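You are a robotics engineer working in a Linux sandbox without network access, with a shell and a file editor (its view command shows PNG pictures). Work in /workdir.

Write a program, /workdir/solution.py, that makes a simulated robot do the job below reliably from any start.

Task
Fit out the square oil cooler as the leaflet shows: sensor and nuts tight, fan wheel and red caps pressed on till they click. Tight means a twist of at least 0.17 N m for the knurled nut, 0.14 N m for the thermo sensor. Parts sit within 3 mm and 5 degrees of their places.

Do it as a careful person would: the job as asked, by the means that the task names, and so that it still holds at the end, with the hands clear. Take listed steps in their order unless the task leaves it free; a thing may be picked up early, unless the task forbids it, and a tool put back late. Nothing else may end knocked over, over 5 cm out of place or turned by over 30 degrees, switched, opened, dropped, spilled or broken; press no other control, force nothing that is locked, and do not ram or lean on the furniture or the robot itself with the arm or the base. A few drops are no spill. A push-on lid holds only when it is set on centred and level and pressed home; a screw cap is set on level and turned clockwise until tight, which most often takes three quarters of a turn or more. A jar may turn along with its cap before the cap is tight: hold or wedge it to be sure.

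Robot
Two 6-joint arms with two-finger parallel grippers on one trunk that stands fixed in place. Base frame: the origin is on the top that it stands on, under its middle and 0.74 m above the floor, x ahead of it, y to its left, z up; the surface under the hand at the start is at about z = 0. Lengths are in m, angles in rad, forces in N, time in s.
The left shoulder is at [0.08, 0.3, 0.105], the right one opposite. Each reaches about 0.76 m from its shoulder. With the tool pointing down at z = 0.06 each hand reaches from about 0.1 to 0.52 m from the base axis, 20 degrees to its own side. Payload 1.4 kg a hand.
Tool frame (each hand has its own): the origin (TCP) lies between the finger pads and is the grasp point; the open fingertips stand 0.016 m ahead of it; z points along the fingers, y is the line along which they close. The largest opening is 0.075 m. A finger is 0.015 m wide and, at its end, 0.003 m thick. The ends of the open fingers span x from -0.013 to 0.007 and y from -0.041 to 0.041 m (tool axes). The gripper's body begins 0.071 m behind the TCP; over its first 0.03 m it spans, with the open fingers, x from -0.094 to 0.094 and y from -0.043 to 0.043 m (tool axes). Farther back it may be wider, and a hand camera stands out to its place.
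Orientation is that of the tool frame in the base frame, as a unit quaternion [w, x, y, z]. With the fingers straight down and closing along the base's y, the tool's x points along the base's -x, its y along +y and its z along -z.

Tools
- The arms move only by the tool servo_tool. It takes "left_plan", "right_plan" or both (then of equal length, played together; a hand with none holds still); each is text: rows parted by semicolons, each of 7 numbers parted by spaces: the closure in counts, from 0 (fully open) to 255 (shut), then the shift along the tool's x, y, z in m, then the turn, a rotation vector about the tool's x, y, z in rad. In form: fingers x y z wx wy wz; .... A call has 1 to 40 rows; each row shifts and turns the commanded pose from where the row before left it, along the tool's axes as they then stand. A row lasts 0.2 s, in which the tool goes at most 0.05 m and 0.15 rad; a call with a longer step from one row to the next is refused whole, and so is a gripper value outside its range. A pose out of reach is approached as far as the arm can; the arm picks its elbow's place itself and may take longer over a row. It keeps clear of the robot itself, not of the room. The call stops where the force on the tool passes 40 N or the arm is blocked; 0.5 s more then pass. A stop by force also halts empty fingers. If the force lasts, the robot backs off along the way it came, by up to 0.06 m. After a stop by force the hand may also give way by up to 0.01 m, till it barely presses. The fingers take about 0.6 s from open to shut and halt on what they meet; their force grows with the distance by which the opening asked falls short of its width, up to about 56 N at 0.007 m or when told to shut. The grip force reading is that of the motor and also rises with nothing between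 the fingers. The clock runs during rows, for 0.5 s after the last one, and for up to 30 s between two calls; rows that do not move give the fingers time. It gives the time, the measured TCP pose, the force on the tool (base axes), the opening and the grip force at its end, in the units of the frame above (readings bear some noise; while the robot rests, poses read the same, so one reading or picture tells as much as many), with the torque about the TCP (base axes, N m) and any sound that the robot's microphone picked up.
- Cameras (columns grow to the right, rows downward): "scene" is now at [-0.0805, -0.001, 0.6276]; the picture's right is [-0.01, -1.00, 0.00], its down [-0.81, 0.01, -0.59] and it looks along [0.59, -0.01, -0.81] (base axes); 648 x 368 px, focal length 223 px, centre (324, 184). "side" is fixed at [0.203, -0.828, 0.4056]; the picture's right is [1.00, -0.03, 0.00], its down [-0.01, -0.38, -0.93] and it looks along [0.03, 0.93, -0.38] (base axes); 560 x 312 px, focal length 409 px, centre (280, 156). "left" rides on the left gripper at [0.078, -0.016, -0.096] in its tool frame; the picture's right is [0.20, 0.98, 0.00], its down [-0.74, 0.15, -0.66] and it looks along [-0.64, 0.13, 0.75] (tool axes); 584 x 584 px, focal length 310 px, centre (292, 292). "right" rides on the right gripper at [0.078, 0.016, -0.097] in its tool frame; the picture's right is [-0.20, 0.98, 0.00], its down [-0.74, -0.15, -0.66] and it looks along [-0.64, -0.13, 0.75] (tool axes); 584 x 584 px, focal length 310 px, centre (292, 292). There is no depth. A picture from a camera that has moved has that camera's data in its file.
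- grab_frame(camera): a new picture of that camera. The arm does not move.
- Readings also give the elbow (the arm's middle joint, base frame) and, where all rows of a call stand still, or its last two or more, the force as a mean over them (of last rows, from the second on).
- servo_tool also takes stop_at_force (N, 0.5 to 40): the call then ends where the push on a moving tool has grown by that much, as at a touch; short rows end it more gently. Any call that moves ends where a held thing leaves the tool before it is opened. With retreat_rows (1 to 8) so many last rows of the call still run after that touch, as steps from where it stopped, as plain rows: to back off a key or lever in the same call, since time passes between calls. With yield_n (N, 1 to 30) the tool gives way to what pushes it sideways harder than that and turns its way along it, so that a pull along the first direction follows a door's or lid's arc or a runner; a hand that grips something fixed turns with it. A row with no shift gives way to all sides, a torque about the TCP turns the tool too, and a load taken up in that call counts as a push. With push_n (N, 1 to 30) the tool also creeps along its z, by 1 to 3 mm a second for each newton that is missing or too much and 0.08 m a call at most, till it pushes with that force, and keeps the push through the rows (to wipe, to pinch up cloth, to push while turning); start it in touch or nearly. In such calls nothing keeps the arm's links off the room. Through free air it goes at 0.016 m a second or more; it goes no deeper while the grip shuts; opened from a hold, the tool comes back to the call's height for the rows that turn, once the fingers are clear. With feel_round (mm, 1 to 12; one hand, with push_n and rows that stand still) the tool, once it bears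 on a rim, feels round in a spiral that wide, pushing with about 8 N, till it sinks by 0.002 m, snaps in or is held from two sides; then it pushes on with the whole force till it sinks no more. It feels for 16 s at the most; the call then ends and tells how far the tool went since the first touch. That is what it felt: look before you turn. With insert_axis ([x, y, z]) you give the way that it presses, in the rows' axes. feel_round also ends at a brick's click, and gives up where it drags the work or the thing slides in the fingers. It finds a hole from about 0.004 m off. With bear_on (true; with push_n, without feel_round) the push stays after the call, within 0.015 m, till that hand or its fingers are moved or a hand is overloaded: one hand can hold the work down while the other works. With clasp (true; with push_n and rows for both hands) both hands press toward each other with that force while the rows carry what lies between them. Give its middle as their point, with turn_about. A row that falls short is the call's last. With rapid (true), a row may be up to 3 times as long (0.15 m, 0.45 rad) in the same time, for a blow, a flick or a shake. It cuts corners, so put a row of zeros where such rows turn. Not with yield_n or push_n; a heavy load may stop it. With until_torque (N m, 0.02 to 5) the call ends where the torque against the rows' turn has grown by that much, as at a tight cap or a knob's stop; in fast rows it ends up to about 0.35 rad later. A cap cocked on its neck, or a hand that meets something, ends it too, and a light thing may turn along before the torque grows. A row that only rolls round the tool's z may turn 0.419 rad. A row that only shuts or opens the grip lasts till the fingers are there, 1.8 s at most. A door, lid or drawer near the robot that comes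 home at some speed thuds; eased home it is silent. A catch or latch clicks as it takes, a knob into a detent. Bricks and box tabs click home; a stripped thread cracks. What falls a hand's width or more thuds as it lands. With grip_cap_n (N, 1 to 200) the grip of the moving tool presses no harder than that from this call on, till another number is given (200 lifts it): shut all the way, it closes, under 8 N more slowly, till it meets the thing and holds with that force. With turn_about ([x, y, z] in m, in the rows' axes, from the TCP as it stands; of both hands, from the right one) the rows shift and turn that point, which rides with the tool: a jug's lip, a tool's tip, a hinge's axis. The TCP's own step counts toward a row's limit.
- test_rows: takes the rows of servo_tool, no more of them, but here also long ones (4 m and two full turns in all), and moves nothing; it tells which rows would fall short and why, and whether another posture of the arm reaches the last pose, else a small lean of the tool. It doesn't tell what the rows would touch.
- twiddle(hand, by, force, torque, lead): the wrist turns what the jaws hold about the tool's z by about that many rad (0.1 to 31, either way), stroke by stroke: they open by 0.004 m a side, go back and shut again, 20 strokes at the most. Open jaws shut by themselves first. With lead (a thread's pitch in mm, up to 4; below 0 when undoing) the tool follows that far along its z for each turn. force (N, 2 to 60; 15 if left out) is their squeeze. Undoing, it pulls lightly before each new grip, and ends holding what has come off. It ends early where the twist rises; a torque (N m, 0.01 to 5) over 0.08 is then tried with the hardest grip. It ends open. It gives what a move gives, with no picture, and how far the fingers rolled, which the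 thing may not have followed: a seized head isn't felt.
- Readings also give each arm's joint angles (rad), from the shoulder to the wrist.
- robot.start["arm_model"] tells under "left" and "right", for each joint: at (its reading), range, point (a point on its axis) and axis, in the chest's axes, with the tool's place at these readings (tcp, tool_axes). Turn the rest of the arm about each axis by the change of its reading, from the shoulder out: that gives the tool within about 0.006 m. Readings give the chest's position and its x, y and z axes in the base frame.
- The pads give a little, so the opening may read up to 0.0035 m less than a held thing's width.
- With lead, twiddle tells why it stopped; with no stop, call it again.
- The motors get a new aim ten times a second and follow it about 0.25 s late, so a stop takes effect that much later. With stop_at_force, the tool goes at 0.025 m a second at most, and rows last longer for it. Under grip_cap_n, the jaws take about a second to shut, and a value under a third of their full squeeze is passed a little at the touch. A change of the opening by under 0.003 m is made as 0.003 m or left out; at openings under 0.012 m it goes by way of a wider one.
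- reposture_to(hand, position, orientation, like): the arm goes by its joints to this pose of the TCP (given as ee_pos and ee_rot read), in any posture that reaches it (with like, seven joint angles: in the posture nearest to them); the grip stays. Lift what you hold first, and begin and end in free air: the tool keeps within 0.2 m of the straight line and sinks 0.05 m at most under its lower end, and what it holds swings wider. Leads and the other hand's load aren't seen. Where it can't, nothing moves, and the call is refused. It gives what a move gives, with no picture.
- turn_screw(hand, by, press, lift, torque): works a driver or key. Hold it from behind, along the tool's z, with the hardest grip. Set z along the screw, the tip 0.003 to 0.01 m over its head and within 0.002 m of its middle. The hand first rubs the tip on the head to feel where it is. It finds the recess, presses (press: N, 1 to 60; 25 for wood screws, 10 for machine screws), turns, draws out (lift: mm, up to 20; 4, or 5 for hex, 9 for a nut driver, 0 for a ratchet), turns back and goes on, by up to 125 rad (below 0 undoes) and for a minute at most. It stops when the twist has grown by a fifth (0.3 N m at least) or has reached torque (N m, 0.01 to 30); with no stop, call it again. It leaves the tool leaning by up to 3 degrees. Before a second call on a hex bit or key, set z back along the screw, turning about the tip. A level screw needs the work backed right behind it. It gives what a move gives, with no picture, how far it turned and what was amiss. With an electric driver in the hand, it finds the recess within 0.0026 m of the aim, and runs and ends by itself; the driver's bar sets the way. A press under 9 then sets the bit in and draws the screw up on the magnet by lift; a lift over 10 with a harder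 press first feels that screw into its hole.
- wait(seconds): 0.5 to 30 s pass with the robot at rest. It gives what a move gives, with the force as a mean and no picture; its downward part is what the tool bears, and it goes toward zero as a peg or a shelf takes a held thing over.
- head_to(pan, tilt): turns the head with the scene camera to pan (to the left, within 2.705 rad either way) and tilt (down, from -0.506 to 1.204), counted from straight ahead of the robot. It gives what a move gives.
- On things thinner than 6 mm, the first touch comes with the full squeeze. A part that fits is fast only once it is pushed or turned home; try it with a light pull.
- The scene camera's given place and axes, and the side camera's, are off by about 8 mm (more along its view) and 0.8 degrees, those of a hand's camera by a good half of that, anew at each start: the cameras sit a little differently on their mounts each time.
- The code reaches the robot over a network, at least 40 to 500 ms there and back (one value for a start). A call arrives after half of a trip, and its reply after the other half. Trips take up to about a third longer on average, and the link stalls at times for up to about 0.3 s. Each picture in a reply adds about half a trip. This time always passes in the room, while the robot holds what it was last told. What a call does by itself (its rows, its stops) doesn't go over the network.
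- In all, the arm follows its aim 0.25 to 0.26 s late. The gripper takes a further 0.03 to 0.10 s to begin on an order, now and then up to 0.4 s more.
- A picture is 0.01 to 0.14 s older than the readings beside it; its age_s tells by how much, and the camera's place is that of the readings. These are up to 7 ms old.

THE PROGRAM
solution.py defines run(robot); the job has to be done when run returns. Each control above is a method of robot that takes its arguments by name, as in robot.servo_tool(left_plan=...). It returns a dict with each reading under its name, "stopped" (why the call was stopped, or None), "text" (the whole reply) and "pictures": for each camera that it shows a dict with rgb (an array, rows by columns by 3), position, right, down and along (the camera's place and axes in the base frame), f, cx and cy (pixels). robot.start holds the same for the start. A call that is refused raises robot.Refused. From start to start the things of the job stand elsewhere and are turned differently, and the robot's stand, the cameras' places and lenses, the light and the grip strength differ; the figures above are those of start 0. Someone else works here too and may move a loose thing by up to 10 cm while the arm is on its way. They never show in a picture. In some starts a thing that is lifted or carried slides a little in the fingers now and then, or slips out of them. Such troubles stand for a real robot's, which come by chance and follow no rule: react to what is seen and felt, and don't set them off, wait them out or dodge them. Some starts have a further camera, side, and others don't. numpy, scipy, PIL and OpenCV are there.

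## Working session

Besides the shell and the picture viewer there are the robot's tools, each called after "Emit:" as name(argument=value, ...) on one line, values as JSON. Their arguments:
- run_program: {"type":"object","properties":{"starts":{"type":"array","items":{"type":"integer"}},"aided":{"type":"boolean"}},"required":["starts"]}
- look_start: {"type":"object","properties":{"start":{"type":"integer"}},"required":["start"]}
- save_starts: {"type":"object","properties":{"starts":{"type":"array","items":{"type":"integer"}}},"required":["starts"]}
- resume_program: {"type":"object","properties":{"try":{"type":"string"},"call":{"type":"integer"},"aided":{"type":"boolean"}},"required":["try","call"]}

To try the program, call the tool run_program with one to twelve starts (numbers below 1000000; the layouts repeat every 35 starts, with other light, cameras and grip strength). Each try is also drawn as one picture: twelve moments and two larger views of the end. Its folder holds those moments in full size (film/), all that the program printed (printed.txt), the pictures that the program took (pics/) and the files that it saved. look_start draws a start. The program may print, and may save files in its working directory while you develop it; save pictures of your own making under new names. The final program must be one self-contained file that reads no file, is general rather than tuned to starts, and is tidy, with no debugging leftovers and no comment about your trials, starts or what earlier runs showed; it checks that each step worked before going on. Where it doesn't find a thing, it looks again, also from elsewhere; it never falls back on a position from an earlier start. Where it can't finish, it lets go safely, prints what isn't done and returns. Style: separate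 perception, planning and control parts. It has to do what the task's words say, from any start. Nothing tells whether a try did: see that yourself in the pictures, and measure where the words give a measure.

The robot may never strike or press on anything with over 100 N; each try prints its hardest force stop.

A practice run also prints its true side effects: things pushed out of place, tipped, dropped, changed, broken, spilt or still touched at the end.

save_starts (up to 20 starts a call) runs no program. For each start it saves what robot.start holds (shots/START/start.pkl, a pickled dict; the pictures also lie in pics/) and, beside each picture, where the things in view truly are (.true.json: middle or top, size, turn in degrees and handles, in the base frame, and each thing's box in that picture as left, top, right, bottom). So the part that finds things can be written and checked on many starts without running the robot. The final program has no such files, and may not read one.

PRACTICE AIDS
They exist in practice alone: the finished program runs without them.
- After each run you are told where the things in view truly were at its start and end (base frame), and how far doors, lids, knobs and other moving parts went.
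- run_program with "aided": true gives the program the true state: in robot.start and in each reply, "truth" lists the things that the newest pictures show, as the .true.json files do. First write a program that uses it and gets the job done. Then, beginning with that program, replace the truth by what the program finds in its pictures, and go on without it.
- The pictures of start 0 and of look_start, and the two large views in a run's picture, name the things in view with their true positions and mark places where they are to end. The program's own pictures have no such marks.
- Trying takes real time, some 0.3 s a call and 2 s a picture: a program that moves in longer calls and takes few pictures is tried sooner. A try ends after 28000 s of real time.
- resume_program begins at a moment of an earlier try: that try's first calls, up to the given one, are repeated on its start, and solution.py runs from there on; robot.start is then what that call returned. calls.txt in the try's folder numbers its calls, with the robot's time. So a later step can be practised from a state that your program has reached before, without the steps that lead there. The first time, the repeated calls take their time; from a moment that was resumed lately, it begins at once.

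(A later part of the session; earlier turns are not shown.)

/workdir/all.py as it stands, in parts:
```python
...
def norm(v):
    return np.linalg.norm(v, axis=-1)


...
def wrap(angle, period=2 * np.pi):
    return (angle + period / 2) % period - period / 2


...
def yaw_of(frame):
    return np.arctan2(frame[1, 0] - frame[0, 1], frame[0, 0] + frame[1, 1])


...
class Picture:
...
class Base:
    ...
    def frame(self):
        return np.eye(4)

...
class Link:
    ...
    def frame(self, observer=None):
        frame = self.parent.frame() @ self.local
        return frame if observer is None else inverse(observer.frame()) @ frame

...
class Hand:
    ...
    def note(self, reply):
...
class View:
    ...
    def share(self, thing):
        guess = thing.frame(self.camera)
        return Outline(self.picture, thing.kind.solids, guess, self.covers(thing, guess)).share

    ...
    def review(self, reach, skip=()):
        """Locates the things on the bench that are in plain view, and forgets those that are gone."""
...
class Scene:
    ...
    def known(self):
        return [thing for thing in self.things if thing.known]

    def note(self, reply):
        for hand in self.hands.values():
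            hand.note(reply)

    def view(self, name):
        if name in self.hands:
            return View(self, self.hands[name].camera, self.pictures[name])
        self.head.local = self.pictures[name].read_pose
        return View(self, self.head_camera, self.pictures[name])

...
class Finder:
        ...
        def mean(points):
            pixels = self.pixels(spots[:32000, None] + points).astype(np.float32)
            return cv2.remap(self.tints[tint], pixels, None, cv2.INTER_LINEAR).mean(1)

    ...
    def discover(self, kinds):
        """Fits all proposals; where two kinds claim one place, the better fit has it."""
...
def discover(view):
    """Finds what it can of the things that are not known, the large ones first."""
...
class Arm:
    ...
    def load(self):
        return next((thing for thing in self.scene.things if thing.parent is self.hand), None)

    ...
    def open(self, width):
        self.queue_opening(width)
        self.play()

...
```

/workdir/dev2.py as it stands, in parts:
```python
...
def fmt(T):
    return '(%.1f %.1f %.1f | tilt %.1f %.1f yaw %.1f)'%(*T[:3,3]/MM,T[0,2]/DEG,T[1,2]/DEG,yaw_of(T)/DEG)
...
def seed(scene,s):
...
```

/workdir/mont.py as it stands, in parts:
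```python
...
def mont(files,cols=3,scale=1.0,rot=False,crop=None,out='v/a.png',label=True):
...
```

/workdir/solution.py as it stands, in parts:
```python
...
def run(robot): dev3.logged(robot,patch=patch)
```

Emit:
run_program(starts=[0,1,2,3,4,5,6,7,14,16,26,27], aided=true)

```text
start 0: the program ran to its end; ended at 50 s after 18 calls; force stops 0; side effects: none; picture: runs/015_start0/film.png
truly, at the start (base frame, m): square oil cooler middle [0.262, 0.125, 0.069], turned 180.0 degrees; fan shroud middle [0.276, 0.411, 0.03], turned -175.0 degrees; fan motor middle [0.445, 0.263, 0.02], turned 154.0 degrees; fan guard middle [0.243, -0.223, 0.009], turned 75.0 degrees; rubber spacer middle [0.459, 0.041, 0.006], turned -30.0 degrees; rubber spacer middle [0.352, -0.054, 0.006], turned 100.0 degrees; rubber spacer middle [0.316, -0.013, 0.006], turned -168.0 degrees; rubber spacer middle [0.404, -0.021, 0.006], turned -141.0 degrees; fan wheel middle [0.497, 0.45, 0.012], turned -87.0 degrees; knurled nut middle [0.475, 0.173, 0.008], turned -56.0 degrees; knurled nut middle [0.418, -0.341, 0.008], turned 57.0 degrees; knurled nut middle [0.487, 0.108, 0.008], turned 65.0 degrees; knurled nut middle [0.452, -0.266, 0.008], turned -95.0 degrees; port cap middle [0.246, 0.289, 0.008], turned -82.0 degrees; port cap middle [0.191, -0.036, 0.008], turned -151.0 degrees; thermo sensor middle [0.386, -0.292, 0.018], turned 96.0 degrees
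truly, at the end (base frame, m): square oil cooler middle [0.262, 0.125, 0.069], turned 180.0 degrees; fan shroud middle [0.276, 0.411, 0.03], turned -175.0 degrees; fan motor middle [0.445, 0.263, 0.02], turned 154.0 degrees; fan guard middle [0.243, -0.223, 0.009], turned 75.0 degrees; rubber spacer middle [0.459, 0.041, 0.006], turned -30.0 degrees; rubber spacer middle [0.352, -0.054, 0.006], turned 100.0 degrees; rubber spacer middle [0.316, -0.013, 0.006], turned -168.0 degrees; rubber spacer middle [0.404, -0.021, 0.006], turned -141.0 degrees; fan wheel middle [0.497, 0.45, 0.012], turned -87.0 degrees; knurled nut middle [0.475, 0.173, 0.008], turned -56.0 degrees; knurled nut middle [0.418, -0.341, 0.008], turned 57.0 degrees; knurled nut middle [0.487, 0.108, 0.008], turned 65.0 degrees; knurled nut middle [0.452, -0.266, 0.008], turned -95.0 degrees; port cap middle [0.246, 0.289, 0.008], turned -82.0 degrees; port cap middle [0.191, -0.036, 0.008], turned -151.0 degrees; thermo sensor middle [0.386, -0.292, 0.018], turned 96.0 degrees
unknown []
Not done: everything.
calls 18 views 6 real s 80

start 1: the program ran to its end; ended at 41 s after 17 calls; force stops 0; side effects: none; picture: runs/015_start1/film.png
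truly, at the start (base frame, m): square oil cooler middle [0.246, 0.086, 0.069], turned 98.0 degrees; fan shroud middle [0.303, 0.39, 0.03], turned -91.0 degrees; fan motor middle [0.47, 0.257, 0.02], turned 43.0 degrees; fan guard middle [0.268, -0.236, 0.009], turned -2.0 degrees; rubber spacer middle [0.382, 0.135, 0.006], turned -169.0 degrees; rubber spacer middle [0.283, -0.12, 0.006], turned -97.0 degrees; rubber spacer middle [0.64, -0.232, 0.006], turned -155.0 degrees; rubber spacer middle [0.395, 0.018, 0.006], turned 116.0 degrees; fan wheel middle [0.551, 0.426, 0.012], turned -47.0 degrees; knurled nut middle [0.555, -0.173, 0.008], turned -30.0 degrees; knurled nut middle [0.417, -0.117, 0.008], turned 164.0 degrees; knurled nut middle [0.479, -0.16, 0.008], turned -39.0 degrees; knurled nut middle [0.413, -0.234, 0.008], turned -175.0 degrees; port cap middle [0.475, 0.008, 0.008], turned 128.0 degrees; port cap middle [0.485, 0.167, 0.008], turned 96.0 degrees; thermo sensor middle [0.453, 0.093, 0.018], turned -76.0 degrees
truly, at the end (base frame, m): square oil cooler middle [0.246, 0.086, 0.069], turned 98.0 degrees; fan shroud middle [0.303, 0.39, 0.03], turned -91.0 degrees; fan motor middle [0.47, 0.257, 0.02], turned 43.0 degrees; fan guard middle [0.268, -0.236, 0.009], turned -2.0 degrees; rubber spacer middle [0.382, 0.135, 0.006], turned -169.0 degrees; rubber spacer middle [0.283, -0.12, 0.006], turned -97.0 degrees; rubber spacer middle [0.64, -0.232, 0.006], turned -155.0 degrees; rubber spacer middle [0.395, 0.018, 0.006], turned 116.0 degrees; fan wheel middle [0.551, 0.426, 0.012], turned -47.0 degrees; knurled nut middle [0.555, -0.173, 0.008], turned -30.0 degrees; knurled nut middle [0.417, -0.117, 0.008], turned 164.0 degrees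; knurled nut middle [0.479, -0.16, 0.008], turned -39.0 degrees; knurled nut middle [0.413, -0.234, 0.008], turned -175.0 degrees; port cap middle [0.475, 0.008, 0.008], turned 128.0 degrees; port cap middle [0.485, 0.167, 0.008], turned 96.0 degrees; thermo sensor middle [0.453, 0.093, 0.018], turned -76.0 degrees
unknown []
Not done: everything.
calls 17 views 6 real s 68

start 2: the program ran to its end; ended at 96 s after 29 calls; force stops 0; side effects: none; picture: runs/015_start2/film.png
truly, at the start (base frame, m): square oil cooler middle [0.253, 0.236, 0.069], turned -88.0 degrees; fan shroud middle [0.166, 0.497, 0.03], turned -100.0 degrees; fan motor middle [0.4, 0.401, 0.02], turned 82.0 degrees; fan guard middle [0.199, -0.069, 0.009], turned 96.0 degrees; rubber spacer middle [0.45, -0.196, 0.006], turned -116.0 degrees; rubber spacer middle [0.562, -0.099, 0.006], turned 7.0 degrees; rubber spacer middle [0.498, 0.302, 0.006], turned 178.0 degrees; rubber spacer middle [0.337, -0.165, 0.006], turned -174.0 degrees; fan wheel middle [0.589, 0.529, 0.012], turned 80.0 degrees; knurled nut middle [0.41, 0.197, 0.008], turned -52.0 degrees; knurled nut middle [0.501, 0.028, 0.008], turned -107.0 degrees; knurled nut middle [0.392, -0.068, 0.008], turned -109.0 degrees; knurled nut middle [0.6, -0.188, 0.008], turned -126.0 degrees; port cap middle [0.434, 0.121, 0.008], turned -45.0 degrees; port cap middle [0.444, 0.474, 0.008], turned -20.0 degrees; thermo sensor middle [0.482, -0.135, 0.018], turned 133.0 degrees
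truly, at the end (base frame, m): square oil cooler middle [0.253, 0.236, 0.069], turned -88.0 degrees; fan shroud middle [0.166, 0.497, 0.03], turned -100.0 degrees; fan motor middle [0.4, 0.401, 0.02], turned 82.0 degrees; fan guard middle [0.199, -0.069, 0.009], turned 96.0 degrees; rubber spacer middle [0.45, -0.196, 0.006], turned -116.0 degrees; rubber spacer middle [0.562, -0.099, 0.006], turned 7.0 degrees; rubber spacer middle [0.498, 0.302, 0.006], turned 178.0 degrees; rubber spacer middle [0.337, -0.165, 0.006], turned -174.0 degrees; fan wheel middle [0.589, 0.529, 0.012], turned 80.0 degrees; knurled nut middle [0.41, 0.197, 0.008], turned -52.0 degrees; knurled nut middle [0.501, 0.028, 0.008], turned -107.0 degrees; knurled nut middle [0.392, -0.068, 0.008], turned -109.0 degrees; knurled nut middle [0.6, -0.188, 0.008], turned -126.0 degrees; port cap middle [0.444, 0.474, 0.008], turned -20.0 degrees; thermo sensor middle [0.482, -0.135, 0.018], turned 133.0 degrees; scrap tray middle [0.3, -0.31, 0.013], turned -90.0 degrees
unknown ['scrap tray', 'knurled nut']
Not done: everything.
calls 29 views 10 real s 135

start 3: the program ran to its end; ended at 90 s after 25 calls; force stops 0; side effects: none; picture: runs/015_start3/film.png
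truly, at the start (base frame, m): square oil cooler middle [0.325, 0.29, 0.069], turned -90.0 degrees; fan shroud middle [0.28, 0.567, 0.03], turned 66.0 degrees; fan motor middle [0.487, 0.506, 0.02], turned 86.0 degrees; fan guard middle [0.203, -0.015, 0.009], turned -26.0 degrees; rubber spacer middle [0.206, 0.18, 0.006], turned 112.0 degrees; rubber spacer middle [0.447, 0.322, 0.006], turned -55.0 degrees; rubber spacer middle [0.339, 0.108, 0.006], turned 144.0 degrees; rubber spacer middle [0.549, -0.057, 0.006], turned -134.0 degrees; fan wheel middle [0.588, 0.623, 0.012], turned -89.0 degrees; knurled nut middle [0.449, 0.153, 0.008], turned 49.0 degrees; knurled nut middle [0.397, -0.049, 0.008], turned -151.0 degrees; knurled nut middle [0.481, -0.057, 0.008], turned -15.0 degrees; knurled nut middle [0.459, 0.029, 0.008], turned 167.0 degrees; port cap middle [0.49, 0.379, 0.008], turned -9.0 degrees; port cap middle [0.478, 0.273, 0.008], turned -5.0 degrees; thermo sensor middle [0.443, 0.216, 0.018], turned 21.0 degrees
truly, at the end (base frame, m): square oil cooler middle [0.325, 0.29, 0.069], turned -90.0 degrees; fan shroud middle [0.28, 0.567, 0.03], turned 66.0 degrees; fan motor middle [0.487, 0.506, 0.02], turned 86.0 degrees; fan guard middle [0.203, -0.015, 0.009], turned -26.0 degrees; rubber spacer middle [0.206, 0.18, 0.006], turned 112.0 degrees; rubber spacer middle [0.339, 0.108, 0.006], turned 144.0 degrees; rubber spacer middle [0.549, -0.057, 0.006], turned -134.0 degrees; fan wheel middle [0.588, 0.623, 0.012], turned -89.0 degrees; knurled nut middle [0.449, 0.153, 0.008], turned 49.0 degrees; knurled nut middle [0.397, -0.049, 0.008], turned -151.0 degrees; knurled nut middle [0.481, -0.057, 0.008], turned -15.0 degrees; knurled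 nut middle [0.459, 0.029, 0.008], turned 167.0 degrees; port cap middle [0.49, 0.379, 0.008], turned -9.0 degrees; port cap middle [0.478, 0.273, 0.008], turned -5.0 degrees; thermo sensor middle [0.443, 0.216, 0.018], turned 21.0 degrees; scrap tray middle [0.3, -0.21, 0.013], turned -90.0 degrees
Giving up: the oil cooler is not to be found.
Not done: everything.
calls 25 views 10 real s 135

start 4: the program ran to its end; ended at 89 s after 35 calls; force stops 0; side effects: none; picture: runs/015_start4/film.png
truly, at the start (base frame, m): square oil cooler middle [0.215, 0.054, 0.069], turned 85.0 degrees; fan shroud middle [0.237, 0.385, 0.03], turned -50.0 degrees; fan motor middle [0.395, 0.29, 0.02], turned -165.0 degrees; fan guard middle [0.29, -0.227, 0.009], turned -59.0 degrees; rubber spacer middle [0.486, -0.097, 0.006], turned -101.0 degrees; rubber spacer middle [0.435, -0.33, 0.006], turned 18.0 degrees; rubber spacer middle [0.637, -0.257, 0.006], turned -11.0 degrees; rubber spacer middle [0.522, -0.253, 0.006], turned 66.0 degrees; fan wheel middle [0.433, 0.435, 0.012], turned 3.0 degrees; knurled nut middle [0.352, 0.16, 0.008], turned -173.0 degrees; knurled nut middle [0.363, 0.012, 0.008], turned 143.0 degrees; knurled nut middle [0.49, -0.046, 0.008], turned -97.0 degrees; knurled nut middle [0.681, -0.192, 0.008], turned -93.0 degrees; port cap middle [0.402, -0.073, 0.008], turned 36.0 degrees; port cap middle [0.469, 0.33, 0.008], turned 19.0 degrees; thermo sensor middle [0.499, -0.208, 0.018], turned 69.0 degrees
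truly, at the end (base frame, m): square oil cooler middle [0.215, 0.054, 0.069], turned 85.0 degrees; fan shroud middle [0.237, 0.385, 0.03], turned -50.0 degrees; fan motor middle [0.395, 0.29, 0.02], turned -165.0 degrees; fan guard middle [0.29, -0.227, 0.009], turned -59.0 degrees; rubber spacer middle [0.486, -0.097, 0.006], turned -101.0 degrees; rubber spacer middle [0.435, -0.33, 0.006], turned 18.0 degrees; rubber spacer middle [0.637, -0.257, 0.006], turned -11.0 degrees; rubber spacer middle [0.522, -0.253, 0.006], turned 66.0 degrees; fan wheel middle [0.433, 0.435, 0.012], turned 3.0 degrees; knurled nut middle [0.352, 0.16, 0.008], turned -173.0 degrees; knurled nut middle [0.363, 0.012, 0.008], turned 143.0 degrees; knurled nut middle [0.49, -0.046, 0.008], turned -97.0 degrees; knurled nut middle [0.681, -0.192, 0.008], turned -93.0 degrees; port cap middle [0.402, -0.073, 0.008], turned 36.0 degrees; port cap middle [0.469, 0.33, 0.008], turned 19.0 degrees; thermo sensor middle [0.499, -0.208, 0.018], turned 69.0 degrees
unknown ['fan shroud', 'fan guard']
Not done: everything.
calls 35 views 12 real s 142

start 5: the program ran to its end; ended at 81 s after 26 calls; force stops 0; side effects: none; picture: runs/015_start5/film.png
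truly, at the start (base frame, m): square oil cooler middle [0.269, 0.196, 0.069], turned -92.0 degrees; fan shroud middle [0.248, 0.514, 0.03], turned -67.0 degrees; fan motor middle [0.468, 0.314, 0.02], turned 135.0 degrees; fan guard middle [0.259, -0.123, 0.009], turned -61.0 degrees; rubber spacer middle [0.487, 0.132, 0.006], turned -18.0 degrees; rubber spacer middle [0.464, 0.017, 0.006], turned -143.0 degrees; rubber spacer middle [0.418, -0.039, 0.006], turned 9.0 degrees; rubber spacer middle [0.592, -0.123, 0.006], turned -111.0 degrees; fan wheel middle [0.601, 0.546, 0.012], turned -44.0 degrees; knurled nut middle [0.411, -0.149, 0.008], turned 41.0 degrees; knurled nut middle [0.517, -0.074, 0.008], turned -81.0 degrees; knurled nut middle [0.584, -0.183, 0.008], turned -17.0 degrees; knurled nut middle [0.407, -0.262, 0.008], turned -146.0 degrees; port cap middle [0.42, 0.166, 0.008], turned -163.0 degrees; port cap middle [0.277, 0.018, 0.008], turned -71.0 degrees; thermo sensor middle [0.467, -0.044, 0.018], turned 14.0 degrees
truly, at the end (base frame, m): square oil cooler middle [0.269, 0.196, 0.069], turned -92.0 degrees; fan shroud middle [0.248, 0.514, 0.03], turned -67.0 degrees; fan motor middle [0.468, 0.314, 0.02], turned 135.0 degrees; fan guard middle [0.259, -0.123, 0.009], turned -61.0 degrees; rubber spacer middle [0.487, 0.132, 0.006], turned -18.0 degrees; rubber spacer middle [0.464, 0.017, 0.006], turned -143.0 degrees; rubber spacer middle [0.418, -0.039, 0.006], turned 9.0 degrees; rubber spacer middle [0.592, -0.123, 0.006], turned -111.0 degrees; fan wheel middle [0.601, 0.546, 0.012], turned -44.0 degrees; knurled nut middle [0.411, -0.149, 0.008], turned 41.0 degrees; knurled nut middle [0.517, -0.074, 0.008], turned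 -81.0 degrees; knurled nut middle [0.584, -0.183, 0.008], turned -17.0 degrees; knurled nut middle [0.407, -0.262, 0.008], turned -146.0 degrees; port cap middle [0.42, 0.166, 0.008], turned -163.0 degrees; port cap middle [0.277, 0.018, 0.008], turned -71.0 degrees; thermo sensor middle [0.467, -0.044, 0.018], turned 14.0 degrees
unknown ['fan guard']
Not done: everything.
calls 26 views 10 real s 133

start 6: the program ran to its end; ended at 25 s after 11 calls; force stops 0; side effects: none; picture: runs/015_start6/film.png
truly, at the start (base frame, m): square oil cooler middle [0.289, 0.125, 0.069], turned -83.0 degrees; fan shroud middle [0.225, 0.427, 0.03], turned -180.0 degrees; fan motor middle [0.484, 0.361, 0.02], turned 133.0 degrees; fan guard middle [0.239, -0.177, 0.009], turned -83.0 degrees; rubber spacer middle [0.48, 0.012, 0.006], turned -68.0 degrees; rubber spacer middle [0.498, 0.073, 0.006], turned -55.0 degrees; rubber spacer middle [0.521, -0.218, 0.006], turned 9.0 degrees; rubber spacer middle [0.419, -0.121, 0.006], turned -81.0 degrees; fan wheel middle [0.488, 0.498, 0.012], turned -119.0 degrees; knurled nut middle [0.616, -0.176, 0.008], turned -107.0 degrees; knurled nut middle [0.486, -0.17, 0.008], turned 94.0 degrees; knurled nut middle [0.42, -0.279, 0.008], turned -159.0 degrees; knurled nut middle [0.474, -0.127, 0.008], turned 171.0 degrees; port cap middle [0.454, 0.257, 0.008], turned 124.0 degrees; port cap middle [0.341, 0.378, 0.008], turned 120.0 degrees; thermo sensor middle [0.619, -0.245, 0.018], turned 152.0 degrees
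truly, at the end (base frame, m): square oil cooler middle [0.289, 0.125, 0.069], turned -83.0 degrees; fan shroud middle [0.225, 0.427, 0.03], turned -180.0 degrees; fan motor middle [0.484, 0.361, 0.02], turned 133.0 degrees; fan guard middle [0.239, -0.177, 0.009], turned -83.0 degrees; rubber spacer middle [0.48, 0.012, 0.006], turned -68.0 degrees; rubber spacer middle [0.498, 0.073, 0.006], turned -55.0 degrees; rubber spacer middle [0.521, -0.218, 0.006], turned 9.0 degrees; rubber spacer middle [0.419, -0.121, 0.006], turned -81.0 degrees; fan wheel middle [0.488, 0.498, 0.012], turned -119.0 degrees; knurled nut middle [0.616, -0.176, 0.008], turned -107.0 degrees; knurled nut middle [0.486, -0.17, 0.008], turned 94.0 degrees; knurled nut middle [0.42, -0.279, 0.008], turned -159.0 degrees; knurled nut middle [0.474, -0.127, 0.008], turned 171.0 degrees; port cap middle [0.454, 0.257, 0.008], turned 124.0 degrees; port cap middle [0.341, 0.378, 0.008], turned 120.0 degrees; thermo sensor middle [0.619, -0.245, 0.018], turned 152.0 degrees
unknown ['scrap tray']
Not done: everything.
calls 11 views 3 real s 53

start 7: the program ran to its end; ended at 40 s after 14 calls; force stops 0; side effects: none; picture: runs/015_start7/film.png
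truly, at the start (base frame, m): square oil cooler middle [0.243, 0.28, 0.069], turned -103.0 degrees; fan shroud middle [0.347, 0.647, 0.03], turned -172.0 degrees; fan motor middle [0.347, 0.501, 0.02], turned 146.0 degrees; fan guard middle [0.196, 0.019, 0.009], turned -6.0 degrees; rubber spacer middle [0.484, 0.247, 0.006], turned -83.0 degrees; rubber spacer middle [0.471, 0.022, 0.006], turned 137.0 degrees; rubber spacer middle [0.34, -0.006, 0.006], turned -25.0 degrees; rubber spacer middle [0.364, 0.082, 0.006], turned -104.0 degrees; fan wheel middle [0.62, 0.613, 0.012], turned -78.0 degrees; knurled nut middle [0.347, -0.071, 0.008], turned 101.0 degrees; knurled nut middle [0.525, -0.039, 0.008], turned -178.0 degrees; knurled nut middle [0.4, 0.242, 0.008], turned 165.0 degrees; knurled nut middle [0.604, -0.042, 0.008], turned -132.0 degrees; port cap middle [0.412, 0.291, 0.008], turned -84.0 degrees; port cap middle [0.474, 0.347, 0.008], turned -44.0 degrees; thermo sensor middle [0.616, 0.013, 0.018], turned -133.0 degrees
truly, at the end (base frame, m): square oil cooler middle [0.243, 0.28, 0.069], turned -103.0 degrees; fan shroud middle [0.347, 0.647, 0.03], turned -172.0 degrees; fan motor middle [0.347, 0.501, 0.02], turned 146.0 degrees; fan guard middle [0.196, 0.019, 0.009], turned -6.0 degrees; rubber spacer middle [0.484, 0.247, 0.006], turned -83.0 degrees; rubber spacer middle [0.471, 0.022, 0.006], turned 137.0 degrees; rubber spacer middle [0.34, -0.006, 0.006], turned -25.0 degrees; rubber spacer middle [0.364, 0.082, 0.006], turned -104.0 degrees; fan wheel middle [0.62, 0.613, 0.012], turned -78.0 degrees; knurled nut middle [0.347, -0.071, 0.008], turned 101.0 degrees; knurled nut middle [0.525, -0.039, 0.008], turned -178.0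 degrees; knurled nut middle [0.4, 0.242, 0.008], turned 165.0 degrees; knurled nut middle [0.604, -0.042, 0.008], turned -132.0 degrees; port cap middle [0.412, 0.291, 0.008], turned -84.0 degrees; port cap middle [0.474, 0.347, 0.008], turned -44.0 degrees; thermo sensor middle [0.616, 0.013, 0.018], turned -133.0 degrees
unknown ['scrap tray']
Not done: everything.
calls 14 views 5 real s 73

start 14: the program ran to its end; ended at 95 s after 33 calls; force stops 0; side effects: none; picture: runs/015_start14/film.png
truly, at the start (base frame, m): square oil cooler middle [0.259, 0.121, 0.069], turned -91.0 degrees; fan shroud middle [0.227, 0.48, 0.03], turned 60.0 degrees; fan motor middle [0.4, 0.324, 0.02], turned 174.0 degrees; fan guard middle [0.257, -0.138, 0.009], turned -167.0 degrees; rubber spacer middle [0.404, -0.043, 0.006], turned -53.0 degrees; rubber spacer middle [0.624, -0.113, 0.006], turned -130.0 degrees; rubber spacer middle [0.446, -0.234, 0.006], turned -66.0 degrees; rubber spacer middle [0.533, -0.095, 0.006], turned 36.0 degrees; fan wheel middle [0.578, 0.467, 0.012], turned -131.0 degrees; knurled nut middle [0.467, -0.105, 0.008], turned 80.0 degrees; knurled nut middle [0.618, -0.182, 0.008], turned -98.0 degrees; knurled nut middle [0.394, 0.029, 0.008], turned -57.0 degrees; knurled nut middle [0.252, -0.265, 0.008], turned -164.0 degrees; port cap middle [0.388, 0.152, 0.008], turned -59.0 degrees; port cap middle [0.167, 0.309, 0.008], turned -106.0 degrees; thermo sensor middle [0.38, 0.228, 0.018], turned -102.0 degrees
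truly, at the end (base frame, m): square oil cooler middle [0.259, 0.121, 0.069], turned -91.0 degrees; fan shroud middle [0.227, 0.48, 0.03], turned 60.0 degrees; fan motor middle [0.4, 0.324, 0.02], turned 174.0 degrees; fan guard middle [0.257, -0.138, 0.009], turned -167.0 degrees; rubber spacer middle [0.404, -0.043, 0.006], turned -53.0 degrees; rubber spacer middle [0.446, -0.234, 0.006], turned -66.0 degrees; rubber spacer middle [0.533, -0.095, 0.006], turned 36.0 degrees; fan wheel middle [0.578, 0.467, 0.012], turned -131.0 degrees; knurled nut middle [0.467, -0.105, 0.008], turned 80.0 degrees; knurled nut middle [0.618, -0.182, 0.008], turned -98.0 degrees; knurled nut middle [0.394, 0.029, 0.008], turned -57.0 degrees; knurled nut middle [0.252, -0.265, 0.008], turned -164.0 degrees; port cap middle [0.388, 0.152, 0.008], turned -59.0 degrees; port cap middle [0.167, 0.309, 0.008], turned -106.0 degrees; thermo sensor middle [0.38, 0.228, 0.018], turned -102.0 degrees; burnt insulator middle [0.37, -0.36, 0.016], turned 90.0 degrees
unknown ['fan shroud']
Not done: everything.
calls 33 views 12 real s 144

start 16: the program ran to its end; ended at 98 s after 34 calls; force stops 0; side effects: none; picture: runs/015_start16/film.png
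truly, at the start (base frame, m): square oil cooler middle [0.308, 0.094, 0.069], turned -89.0 degrees; fan shroud middle [0.301, 0.399, 0.03], turned 42.0 degrees; fan motor middle [0.469, 0.276, 0.02], turned 144.0 degrees; fan guard middle [0.307, -0.158, 0.009], turned -93.0 degrees; rubber spacer middle [0.428, -0.282, 0.006], turned 131.0 degrees; rubber spacer middle [0.497, -0.108, 0.006], turned 115.0 degrees; rubber spacer middle [0.547, -0.148, 0.006], turned 95.0 degrees; rubber spacer middle [0.504, -0.275, 0.006], turned -177.0 degrees; fan wheel middle [0.519, 0.443, 0.012], turned -173.0 degrees; knurled nut middle [0.49, -0.221, 0.008], turned -59.0 degrees; knurled nut middle [0.462, -0.354, 0.008], turned 24.0 degrees; knurled nut middle [0.379, -0.28, 0.008], turned -20.0 degrees; knurled nut middle [0.451, 0.046, 0.008], turned -111.0 degrees; port cap middle [0.456, -0.028, 0.008], turned -149.0 degrees; port cap middle [0.441, -0.081, 0.008], turned 105.0 degrees; thermo sensor middle [0.477, 0.161, 0.018], turned -32.0 degrees
truly, at the end (base frame, m): square oil cooler middle [0.308, 0.094, 0.069], turned -89.0 degrees; fan shroud middle [0.301, 0.399, 0.03], turned 42.0 degrees; fan motor middle [0.469, 0.276, 0.02], turned 144.0 degrees; fan guard middle [0.307, -0.158, 0.009], turned -93.0 degrees; rubber spacer middle [0.428, -0.282, 0.006], turned 131.0 degrees; rubber spacer middle [0.497, -0.108, 0.006], turned 115.0 degrees; rubber spacer middle [0.547, -0.148, 0.006], turned 95.0 degrees; rubber spacer middle [0.504, -0.275, 0.006], turned -177.0 degrees; fan wheel middle [0.519, 0.443, 0.012], turned -173.0 degrees; knurled nut middle [0.49, -0.221, 0.008], turned -59.0 degrees; knurled nut middle [0.462, -0.354, 0.008], turned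 24.0 degrees; knurled nut middle [0.379, -0.28, 0.008], turned -20.0 degrees; knurled nut middle [0.451, 0.046, 0.008], turned -111.0 degrees; port cap middle [0.456, -0.028, 0.008], turned -149.0 degrees; port cap middle [0.441, -0.081, 0.008], turned 105.0 degrees; thermo sensor middle [0.477, 0.161, 0.018], turned -32.0 degrees
unknown ['fan shroud']
Not done: everything.
calls 34 views 12 real s 143

start 26: the program ran to its end; ended at 83 s after 26 calls; force stops 0; side effects: none; picture: runs/015_start26/film.png
truly, at the start (base frame, m): square oil cooler middle [0.244, 0.529, 0.069], turned -179.0 degrees; fan shroud middle [0.192, 0.779, 0.03], turned -77.0 degrees; fan motor middle [0.461, 0.655, 0.02], turned -106.0 degrees; fan guard middle [0.262, 0.171, 0.009], turned 91.0 degrees; rubber spacer middle [0.492, 0.561, 0.006], turned -111.0 degrees; rubber spacer middle [0.47, 0.473, 0.006], turned 108.0 degrees; rubber spacer middle [0.343, 0.294, 0.006], turned 125.0 degrees; rubber spacer middle [0.613, 0.134, 0.006], turned -144.0 degrees; fan wheel middle [0.62, 0.821, 0.012], turned 7.0 degrees; knurled nut middle [0.416, 0.142, 0.008], turned -105.0 degrees; knurled nut middle [0.458, 0.285, 0.008], turned 180.0 degrees; knurled nut middle [0.405, 0.288, 0.008], turned -121.0 degrees; knurled nut middle [0.478, 0.165, 0.008], turned 112.0 degrees; port cap middle [0.457, 0.738, 0.008], turned -23.0 degrees; port cap middle [0.458, 0.388, 0.008], turned -32.0 degrees; thermo sensor middle [0.393, 0.384, 0.018], turned -135.0 degrees
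truly, at the end (base frame, m): square oil cooler middle [0.244, 0.529, 0.069], turned -179.0 degrees; fan shroud middle [0.192, 0.779, 0.03], turned -77.0 degrees; fan motor middle [0.461, 0.655, 0.02], turned -106.0 degrees; fan guard middle [0.262, 0.171, 0.009], turned 91.0 degrees; rubber spacer middle [0.492, 0.561, 0.006], turned -111.0 degrees; rubber spacer middle [0.47, 0.473, 0.006], turned 108.0 degrees; rubber spacer middle [0.343, 0.294, 0.006], turned 125.0 degrees; rubber spacer middle [0.613, 0.134, 0.006], turned -144.0 degrees; fan wheel middle [0.62, 0.821, 0.012], turned 7.0 degrees; knurled nut middle [0.416, 0.142, 0.008], turned -105.0 degrees; knurled nut middle [0.458, 0.285, 0.008], turned 180.0 degrees; knurled nut middle [0.405, 0.288, 0.008], turned -121.0 degrees; knurled nut middle [0.478, 0.165, 0.008], turned 112.0 degrees; port cap middle [0.457, 0.738, 0.008], turned -23.0 degrees; port cap middle [0.458, 0.388, 0.008], turned -32.0 degrees; thermo sensor middle [0.393, 0.384, 0.018], turned -135.0 degrees
unknown ['fan guard']
Not done: everything.
calls 26 views 10 real s 134

start 27: the program ran to its end; ended at 103 s after 30 calls; force stops 0; side effects: none; picture: runs/015_start27/film.png
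truly, at the start (base frame, m): square oil cooler middle [0.275, 0.24, 0.069], turned -90.0 degrees; fan shroud middle [0.169, 0.539, 0.03], turned -77.0 degrees; fan motor middle [0.419, 0.248, 0.02], turned 15.0 degrees; fan guard middle [0.169, -0.089, 0.009], turned -2.0 degrees; rubber spacer middle [0.325, -0.144, 0.006], turned -96.0 degrees; rubber spacer middle [0.442, 0.024, 0.006], turned 81.0 degrees; rubber spacer middle [0.416, -0.037, 0.006], turned 128.0 degrees; rubber spacer middle [0.463, -0.106, 0.006], turned 125.0 degrees; fan wheel middle [0.521, 0.585, 0.012], turned -40.0 degrees; knurled nut middle [0.563, -0.101, 0.008], turned 112.0 degrees; knurled nut middle [0.546, -0.017, 0.008], turned -22.0 degrees; knurled nut middle [0.187, 0.066, 0.008], turned -27.0 degrees; knurled nut middle [0.263, 0.026, 0.008], turned -70.0 degrees; port cap middle [0.299, 0.452, 0.008], turned 113.0 degrees; port cap middle [0.452, 0.181, 0.008], turned -4.0 degrees; thermo sensor middle [0.381, 0.026, 0.018], turned -144.0 degrees
truly, at the end (base frame, m): square oil cooler middle [0.275, 0.24, 0.069], turned -90.0 degrees; fan shroud middle [0.169, 0.539, 0.03], turned -77.0 degrees; fan motor middle [0.419, 0.248, 0.02], turned 15.0 degrees; fan guard middle [0.169, -0.089, 0.009], turned -2.0 degrees; rubber spacer middle [0.325, -0.144, 0.006], turned -96.0 degrees; rubber spacer middle [0.442, 0.024, 0.006], turned 81.0 degrees; rubber spacer middle [0.416, -0.037, 0.006], turned 128.0 degrees; rubber spacer middle [0.463, -0.106, 0.006], turned 125.0 degrees; fan wheel middle [0.521, 0.585, 0.012], turned -40.0 degrees; knurled nut middle [0.563, -0.101, 0.008], turned 112.0 degrees; knurled nut middle [0.546, -0.017, 0.008], turned -22.0 degrees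; knurled nut middle [0.187, 0.066, 0.008], turned -27.0 degrees; knurled nut middle [0.263, 0.026, 0.008], turned -70.0 degrees; port cap middle [0.452, 0.181, 0.008], turned -4.0 degrees; thermo sensor middle [0.381, 0.026, 0.018], turned -144.0 degrees; scrap tray middle [0.25, -0.26, 0.013], turned -90.0 degrees
unknown ['scrap tray', 'fan motor']
Not done: everything.
calls 30 views 10 real s 152
```

```bash
cd /workdir && for s in 3 4 27; do echo == $s; grep -vE "servo|pic " runs/015_start$s/out.txt | sed -E 's/\| tilt [-0-9. ]+yaw/y/; s/ +/ /g; s/z\[.*yaw/y/' | cut -c1-130 | grep -E "FOUND|NO|head|PRINT"; done
```

```text
== 3
 FOUND scrap tray (293.4 -207.6 -0.0 y -0.1) None
 FOUND burnt insulator (413.9 -212.9 -0.0 y -0.0) None
 FOUND knurled nut (478.7 -60.2 0.0 y -0.0) true [481. -57.] y -15.0
 FOUND knurled nut (394.4 -50.2 0.0 y -0.1) true [397. -49.] y -151.0
 FOUND knurled nut (459.2 26.9 0.0 y 0.0) true [459. 29.] y 167.0
 FOUND rubber spacer (339.1 110.2 -0.0 y 0.0) true [339. 108.] y 144.0
 FOUND rubber spacer (548.9 -61.0 -0.0 y -0.1) true [549. -57.] y -134.0
 FOUND rubber spacer (319.3 278.6 -0.0 y -0.0) true [447. 322.] y -55.0
 FOUND fan shroud (280.0 569.0 -0.0 y -24.2) true [280. 567.] y 66.0
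 FOUND fan wheel (584.7 621.2 0.0 y 26.0) true [588. 623.] y -89.0
 FOUND port cap (488.2 380.6 -0.0 y -0.0) true [490. 379.] y -9.0
 rubber spacer NO sup 0.47 share 1.00 sur 2.9 d[0. 0. 0.] (311.7 272.8 -0.0 y -0.0) true [206. 180.] y 112.0
 FOUND thermo sensor (439.8 216.0 0.0 y 20.6) true [443. 216.] y 21.0
 FOUND port cap (474.9 272.9 -0.0 y -0.1) true [478. 273.] y -5.0
 FOUND rubber spacer (201.0 179.2 -0.0 y 0.1) true [206. 180.] y 112.0
 FOUND rubber spacer (443.6 322.5 -0.0 y -0.0) true [447. 322.] y -55.0
 thermo sensor NO sup 0.40 share 0.75 sur 3.6 d[0. 0. 0.] (439.2 216.1 0.0 y 20.2) true [443. 216.] y 21.0
 FOUND fan guard (196.9 -14.4 0.0 y -26.3) true [203. -15.] y -26.0
 FOUND knurled nut (441.8 151.6 0.0 y 0.0) true [449. 153.] y 49.0
 FOUND fan motor (485.6 502.7 -0.0 y 0.1) true [487. 506.] y 86.0
 scrap tray NO sup 0.73 share 1.00 sur 6.1 d[0. 0. 0.] (293.2 -209.0 -0.0 y 1.3) 
 FOUND scrap tray (295.8 -210.7 -0.0 y 0.1) None
PRINT Giving up: the oil cooler is not to be found.
PRINT Not done: everything.
== 4
#1 t2 l head_ 1 {'pan': 0.4, 'tilt': 0.9} p [396.4 295.2 121. ] F [0.1, 0.2, 0.6] [0.02, -0.03, 0.0] w 75.0 0.0 
#3 t4 l head_ 1 {'pan': 0.0, 'tilt': 0.9} p [396.4 295.3 121. ] F [-0.3, 0.9, -0.5] [0.01, 0.01, 0.01] w 75.0 0.0 
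 FOUND oil cooler (215.2 58.8 0.0 y 84.8) true [215. 54.] y 85.0
 FOUND thermo sensor (501.5 -199.1 -0.0 y 13.3) true [ 499. -208.] y 69.0
 FOUND port cap (402.0 -64.7 -0.0 y -0.8) true [402. -73.] y 36.0
 FOUND knurled nut (347.8 167.7 -0.0 y -0.6) true [352. 160.] y -173.0
 FOUND rubber spacer (486.8 -87.8 -0.0 y -0.0) true [486. -97.] y -101.0
 FOUND fan wheel (439.3 438.9 0.0 y 12.6) true [433. 435.] y 3.0
 FOUND port cap (473.2 332.3 -0.0 y 0.5) true [469. 330.] y 19.0
 FOUND burnt insulator (424.1 -407.6 -0.0 y 0.1) None
 FOUND knurled nut (488.1 -39.2 0.0 y 0.0) true [490. -46.] y -97.0
 FOUND knurled nut (682.1 -184.1 0.0 y 0.1) true [ 681. -192.] y -93.0
 FOUND rubber spacer (524.7 -247.7 -0.0 y -0.0) true [ 522. -253.] y 66.0
 FOUND rubber spacer (438.2 -326.0 -0.0 y 0.1) true [ 435. -330.] y 18.0
 FOUND rubber spacer (642.1 -249.4 -0.0 y -0.1) true [ 637. -257.] y -11.0
 FOUND fan motor (398.6 297.8 -0.0 y -0.2) true [395. 290.] y -165.0
 FOUND scrap tray (306.6 -405.7 -0.0 y 0.7) None
 FOUND knurled nut (363.3 12.9 0.0 y -0.0) true [363. 12.] y 143.0
PRINT Not done: everything.
== 27
 FOUND fan guard (167.6 -87.0 0.0 y -4.1) true [169. -89.] y -2.0
 FOUND burnt insulator (368.1 -262.1 -0.0 y 0.9) None
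 FOUND port cap (454.6 180.5 -0.0 y -1.2) true [452. 181.] y -4.0
 FOUND knurled nut (187.6 67.8 -0.0 y -0.1) true [187. 66.] y -27.0
 FOUND knurled nut (559.6 -103.9 0.0 y 0.9) true [ 563. -101.] y 112.0
 FOUND knurled nut (262.9 26.9 -0.0 y 0.7) true [263. 26.] y -70.0
 FOUND rubber spacer (324.1 -144.3 -0.0 y 0.5) true [ 325. -144.] y -96.0
 FOUND rubber spacer (416.7 -37.7 -0.0 y 0.8) true [416. -37.] y 128.0
 FOUND rubber spacer (463.2 -108.3 -0.0 y 0.6) true [ 463. -106.] y 125.0
 FOUND fan shroud (171.4 539.7 -0.0 y 12.8) true [169. 539.] y -77.0
 FOUND fan wheel (519.8 585.8 -0.0 y 23.4) true [521. 585.] y -40.0
 FOUND port cap (301.2 453.1 -0.0 y -0.0) true [299. 452.] y 113.0
 FOUND oil cooler (273.9 240.3 0.0 y -89.4) true [275. 240.] y -90.0
 FOUND thermo sensor (382.8 27.0 -0.0 y -25.4) true [381. 26.] y -144.0
 fan shroud NO sup 0.36 share 0.62 sur 2.4 d[0. 0. 0.] (166.3 540.0 0.0 y 12.8) true [169. 539.] y -77.0
 FOUND knurled nut (546.5 -14.7 -0.0 y 0.0) true [546. -17.] y -22.0
 FOUND rubber spacer (442.6 26.5 -0.0 y -0.0) true [442. 24.] y 81.0
 FOUND fan shroud (166.2 539.6 -0.0 y 13.0) true [169. 539.] y -77.0
PRINT Not done: everything.
```

```bash
cd /workdir && ls runs/015_start3/pics | head -30; python - <<'E'
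import pickle,cv2
from mont import mont
v=pickle.load(open('runs/015_start3/views.pkl','rb'))
mont([x['pic']['rgb'][...,::-1] for x in v],5,.6,True)
E
```

```text
000_left.json
000_left.png
000_right.json
000_right.png
000_scene.json
000_scene.png
000_side.json
000_side.png
006_right.json
006_right.png
010_left.json
010_left.png
013_left.json
013_left.png
017_left.json
017_left.png
020_left.json
020_left.png
023_left.json
023_left.png
026_left.json
026_left.png
029_left.json
029_left.png
032_left.json
032_left.png
034_left.json
034_left.png
```

View /workdir/v/a.png

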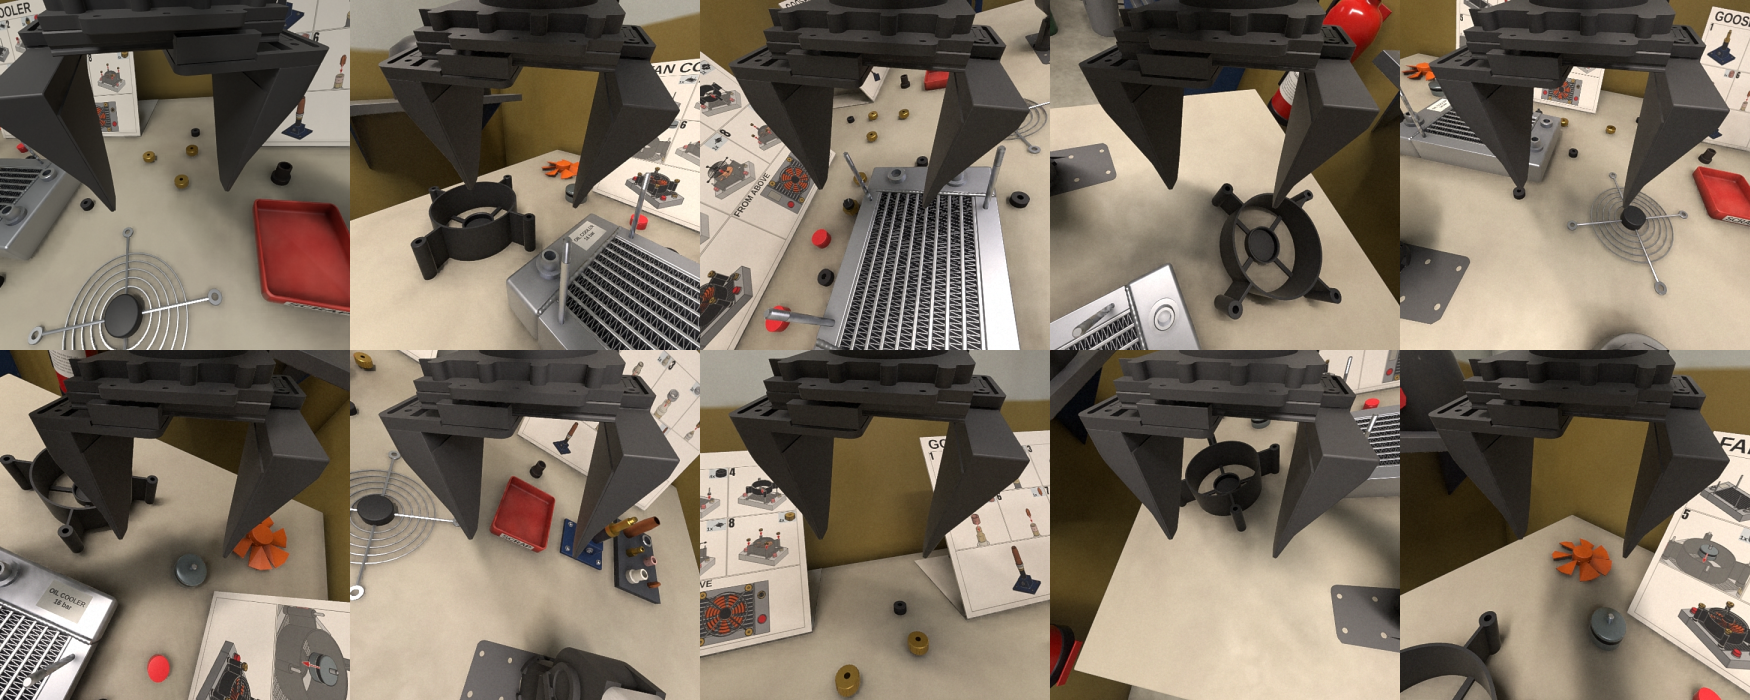

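```bash
cd /workdir && cat > ftest.py <<'E'
"""finder test: every saved view on its own"""
import os;os.environ['OMP_NUM_THREADS']=os.environ['OPENBLAS_NUM_THREADS']='1'
from dev2 import *
import copy,lay
from multiprocessing import Pool
cv2.setNumThreads(1)
class R: pass
def room(run):
    s=int(run.split('start')[1]);r=R();r.start=pickle.load(open(f'runs/{run}/start.pkl','rb'))
    sc=Scene(r);sc.robot=None;seed(sc,s)
    return sc
def one(run):
    base=room(run);out=[]
    for i,v in enumerate(pickle.load(open(f'runs/{run}/views.pkl','rb'))):
        if v['name']=='scene': continue
        sc=copy.deepcopy(base,{id(k):k for k in KINDS});sc.note(v['reply']);sc.pictures[v['name']]=Picture(v['pic']);view=sc.view(v['name'])
        T=[(t.kind,t.frame(),view.share(t),norm(t.frame(view.camera)[:3,3])) for t in sc.known() if t.kind in PARTS]
        for t in sc.things:
            if t.kind in PARTS+CLUTTER and (t.kind is not COOLER or not KNOWN): t.known=False
        if KNOWN: view.review(1)
        t0=time.process_time();discover(view);dt=time.process_time()-t0
        got=[t for t in sc.known() if t.kind in PARTS]
        for k,F,sh,d in T:
            m=[t for t in got if t.kind is k and norm(t.place-F[:3,3])<.028 and (k.folds not in(1,4) or abs(wrap(yaw_of(t.frame())-yaw_of(F),2*np.pi/k.folds))<.2)]
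            if m: got.remove(m[0])
            out.append((run,i,k.name,sh,d,bool(m),dt))
        for t in got: print('FALSE',run,i,t.kind.name,fmt(t.frame()))
    return out
if __name__=='__main__':
    KNOWN=len(sys.argv)>2
    runs=[os.path.basename(p) for p in sorted(glob.glob(f'runs/{sys.argv[1]}_start*'))]
    A=sum(Pool(2).map(one,runs),[])
    for k in PARTS:
        a=[x for x in A if x[2]==k.name and x[4]<min(.55,45*k.radius)]
        print(k.name,*['%.1f+: %d/%d'%(lo,sum(x[5] for x in a if lo<x[3]<=hi),sum(lo<x[3]<=hi for x in a)) for lo,hi in((.2,.4),(.4,.6),(.6,.8),(.8,1))],'miss',[(x[0][9:],x[1],round(float(x[4]),2)) for x in a if x[3]>.8 and not x[5]][:14])
    print('cpu',np.mean([x[6] for x in A]))
E
time python ftest.py 015
```

```text
FALSE 015_start2 4 rubber spacer (299.8 164.0 0.0 | tilt -0.0 -0.0 yaw 0.7)
FALSE 015_start26 2 fan motor (487.3 692.1 -0.0 | tilt 0.0 -0.0 yaw -0.6)
FALSE 015_start26 9 fan motor (491.6 686.8 0.0 | tilt 0.0 -0.0 yaw -1.0)
FALSE 015_start4 10 rubber spacer (142.1 450.7 0.0 | tilt 0.0 -0.0 yaw -1.3)
FALSE 015_start4 10 rubber spacer (253.4 317.1 0.0 | tilt -0.0 -0.0 yaw -0.8)
FALSE 015_start5 0 rubber spacer (499.6 -41.9 -0.0 | tilt -0.0 0.0 yaw -1.0)
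FALSE 015_start14 10 rubber spacer (100.9 452.3 0.0 | tilt -0.0 -0.0 yaw 0.2)
FALSE 015_start16 2 thermo sensor (500.9 134.9 -0.0 | tilt 0.0 -0.0 yaw 19.2)
FALSE 015_start16 2 knurled nut (468.5 -245.1 0.0 | tilt -0.0 0.0 yaw -0.1)
FALSE 015_start16 2 rubber spacer (403.8 -301.0 -0.0 | tilt -0.0 -0.0 yaw 0.3)
FALSE 015_start16 4 rubber spacer (308.8 547.9 0.0 | tilt 0.0 -0.0 yaw -3.1)
FALSE 015_start16 4 rubber spacer (178.5 430.6 0.0 | tilt 0.0 0.0 yaw 0.2)
FALSE 015_start16 6 rubber spacer (336.1 152.1 -0.0 | tilt -0.0 -0.0 yaw 0.8)
FALSE 015_start16 6 rubber spacer (307.6 6.6 -0.0 | tilt -0.0 -0.0 yaw 1.2)
FALSE 015_start27 6 rubber spacer (67.9 598.1 0.0 | tilt 0.0 0.0 yaw -0.3)
FALSE 015_start3 5 rubber spacer (128.7 560.9 0.0 | tilt 0.0 0.0 yaw 0.3)
FALSE 015_start7 0 port cap (451.9 290.2 -0.0 | tilt -0.0 -0.0 yaw 1.2)
FALSE 015_start7 0 knurled nut (433.7 238.2 -0.0 | tilt -0.0 -0.0 yaw 0.2)
oil cooler 0.2+: 0/11 0.4+: 1/6 0.6+: 7/11 0.8+: 6/6 miss []
fan shroud 0.2+: 0/5 0.4+: 1/9 0.6+: 9/10 0.8+: 10/14 miss [('14', 3, 0.29), ('16', 4, 0.31), ('16', 9, 0.29), ('4', 5, 0.29)]
fan guard 0.2+: 0/3 0.4+: 1/7 0.6+: 1/4 0.8+: 12/21 miss [('1', 3, 0.31), ('14', 2, 0.33), ('2', 1, 0.3), ('26', 2, 0.4), ('26', 9, 0.38), ('27', 7, 0.31), ('4', 8, 0.4), ('5', 0, 0.28), ('5', 4, 0.39)]
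fan wheel 0.2+: 0/1 0.4+: 1/1 0.6+: 2/4 0.8+: 19/19 miss []
fan motor 0.2+: 0/1 0.4+: 0/3 0.6+: 4/6 0.8+: 14/18 miss [('0', 1, 0.29), ('2', 2, 0.28), ('2', 5, 0.29), ('4', 3, 0.32)]
thermo sensor 0.2+: 0/3 0.4+: 0/2 0.6+: 0/0 0.8+: 21/25 miss [('16', 2, 0.53), ('16', 6, 0.54), ('5', 4, 0.49), ('5', 5, 0.36)]
port cap 0.2+: 3/6 0.4+: 2/7 0.6+: 6/6 0.8+: 43/45 miss [('5', 6, 0.37), ('7', 0, 0.52)]
knurled nut 0.2+: 3/8 0.4+: 1/5 0.6+: 12/14 0.8+: 96/104 miss [('14', 2, 0.47), ('14', 9, 0.34), ('16', 2, 0.5), ('4', 3, 0.32), ('5', 4, 0.53), ('5', 4, 0.53), ('5', 7, 0.51), ('7', 0, 0.48)]
rubber spacer 0.2+: 2/4 0.4+: 2/5 0.6+: 4/6 0.8+: 69/72 miss [('27', 8, 0.26), ('3', 0, 0.38), ('4', 11, 0.33)]
cpu 2.2715916103061224
real	2m0.289s
user	3m48.830s
sys	0m0.548s
```

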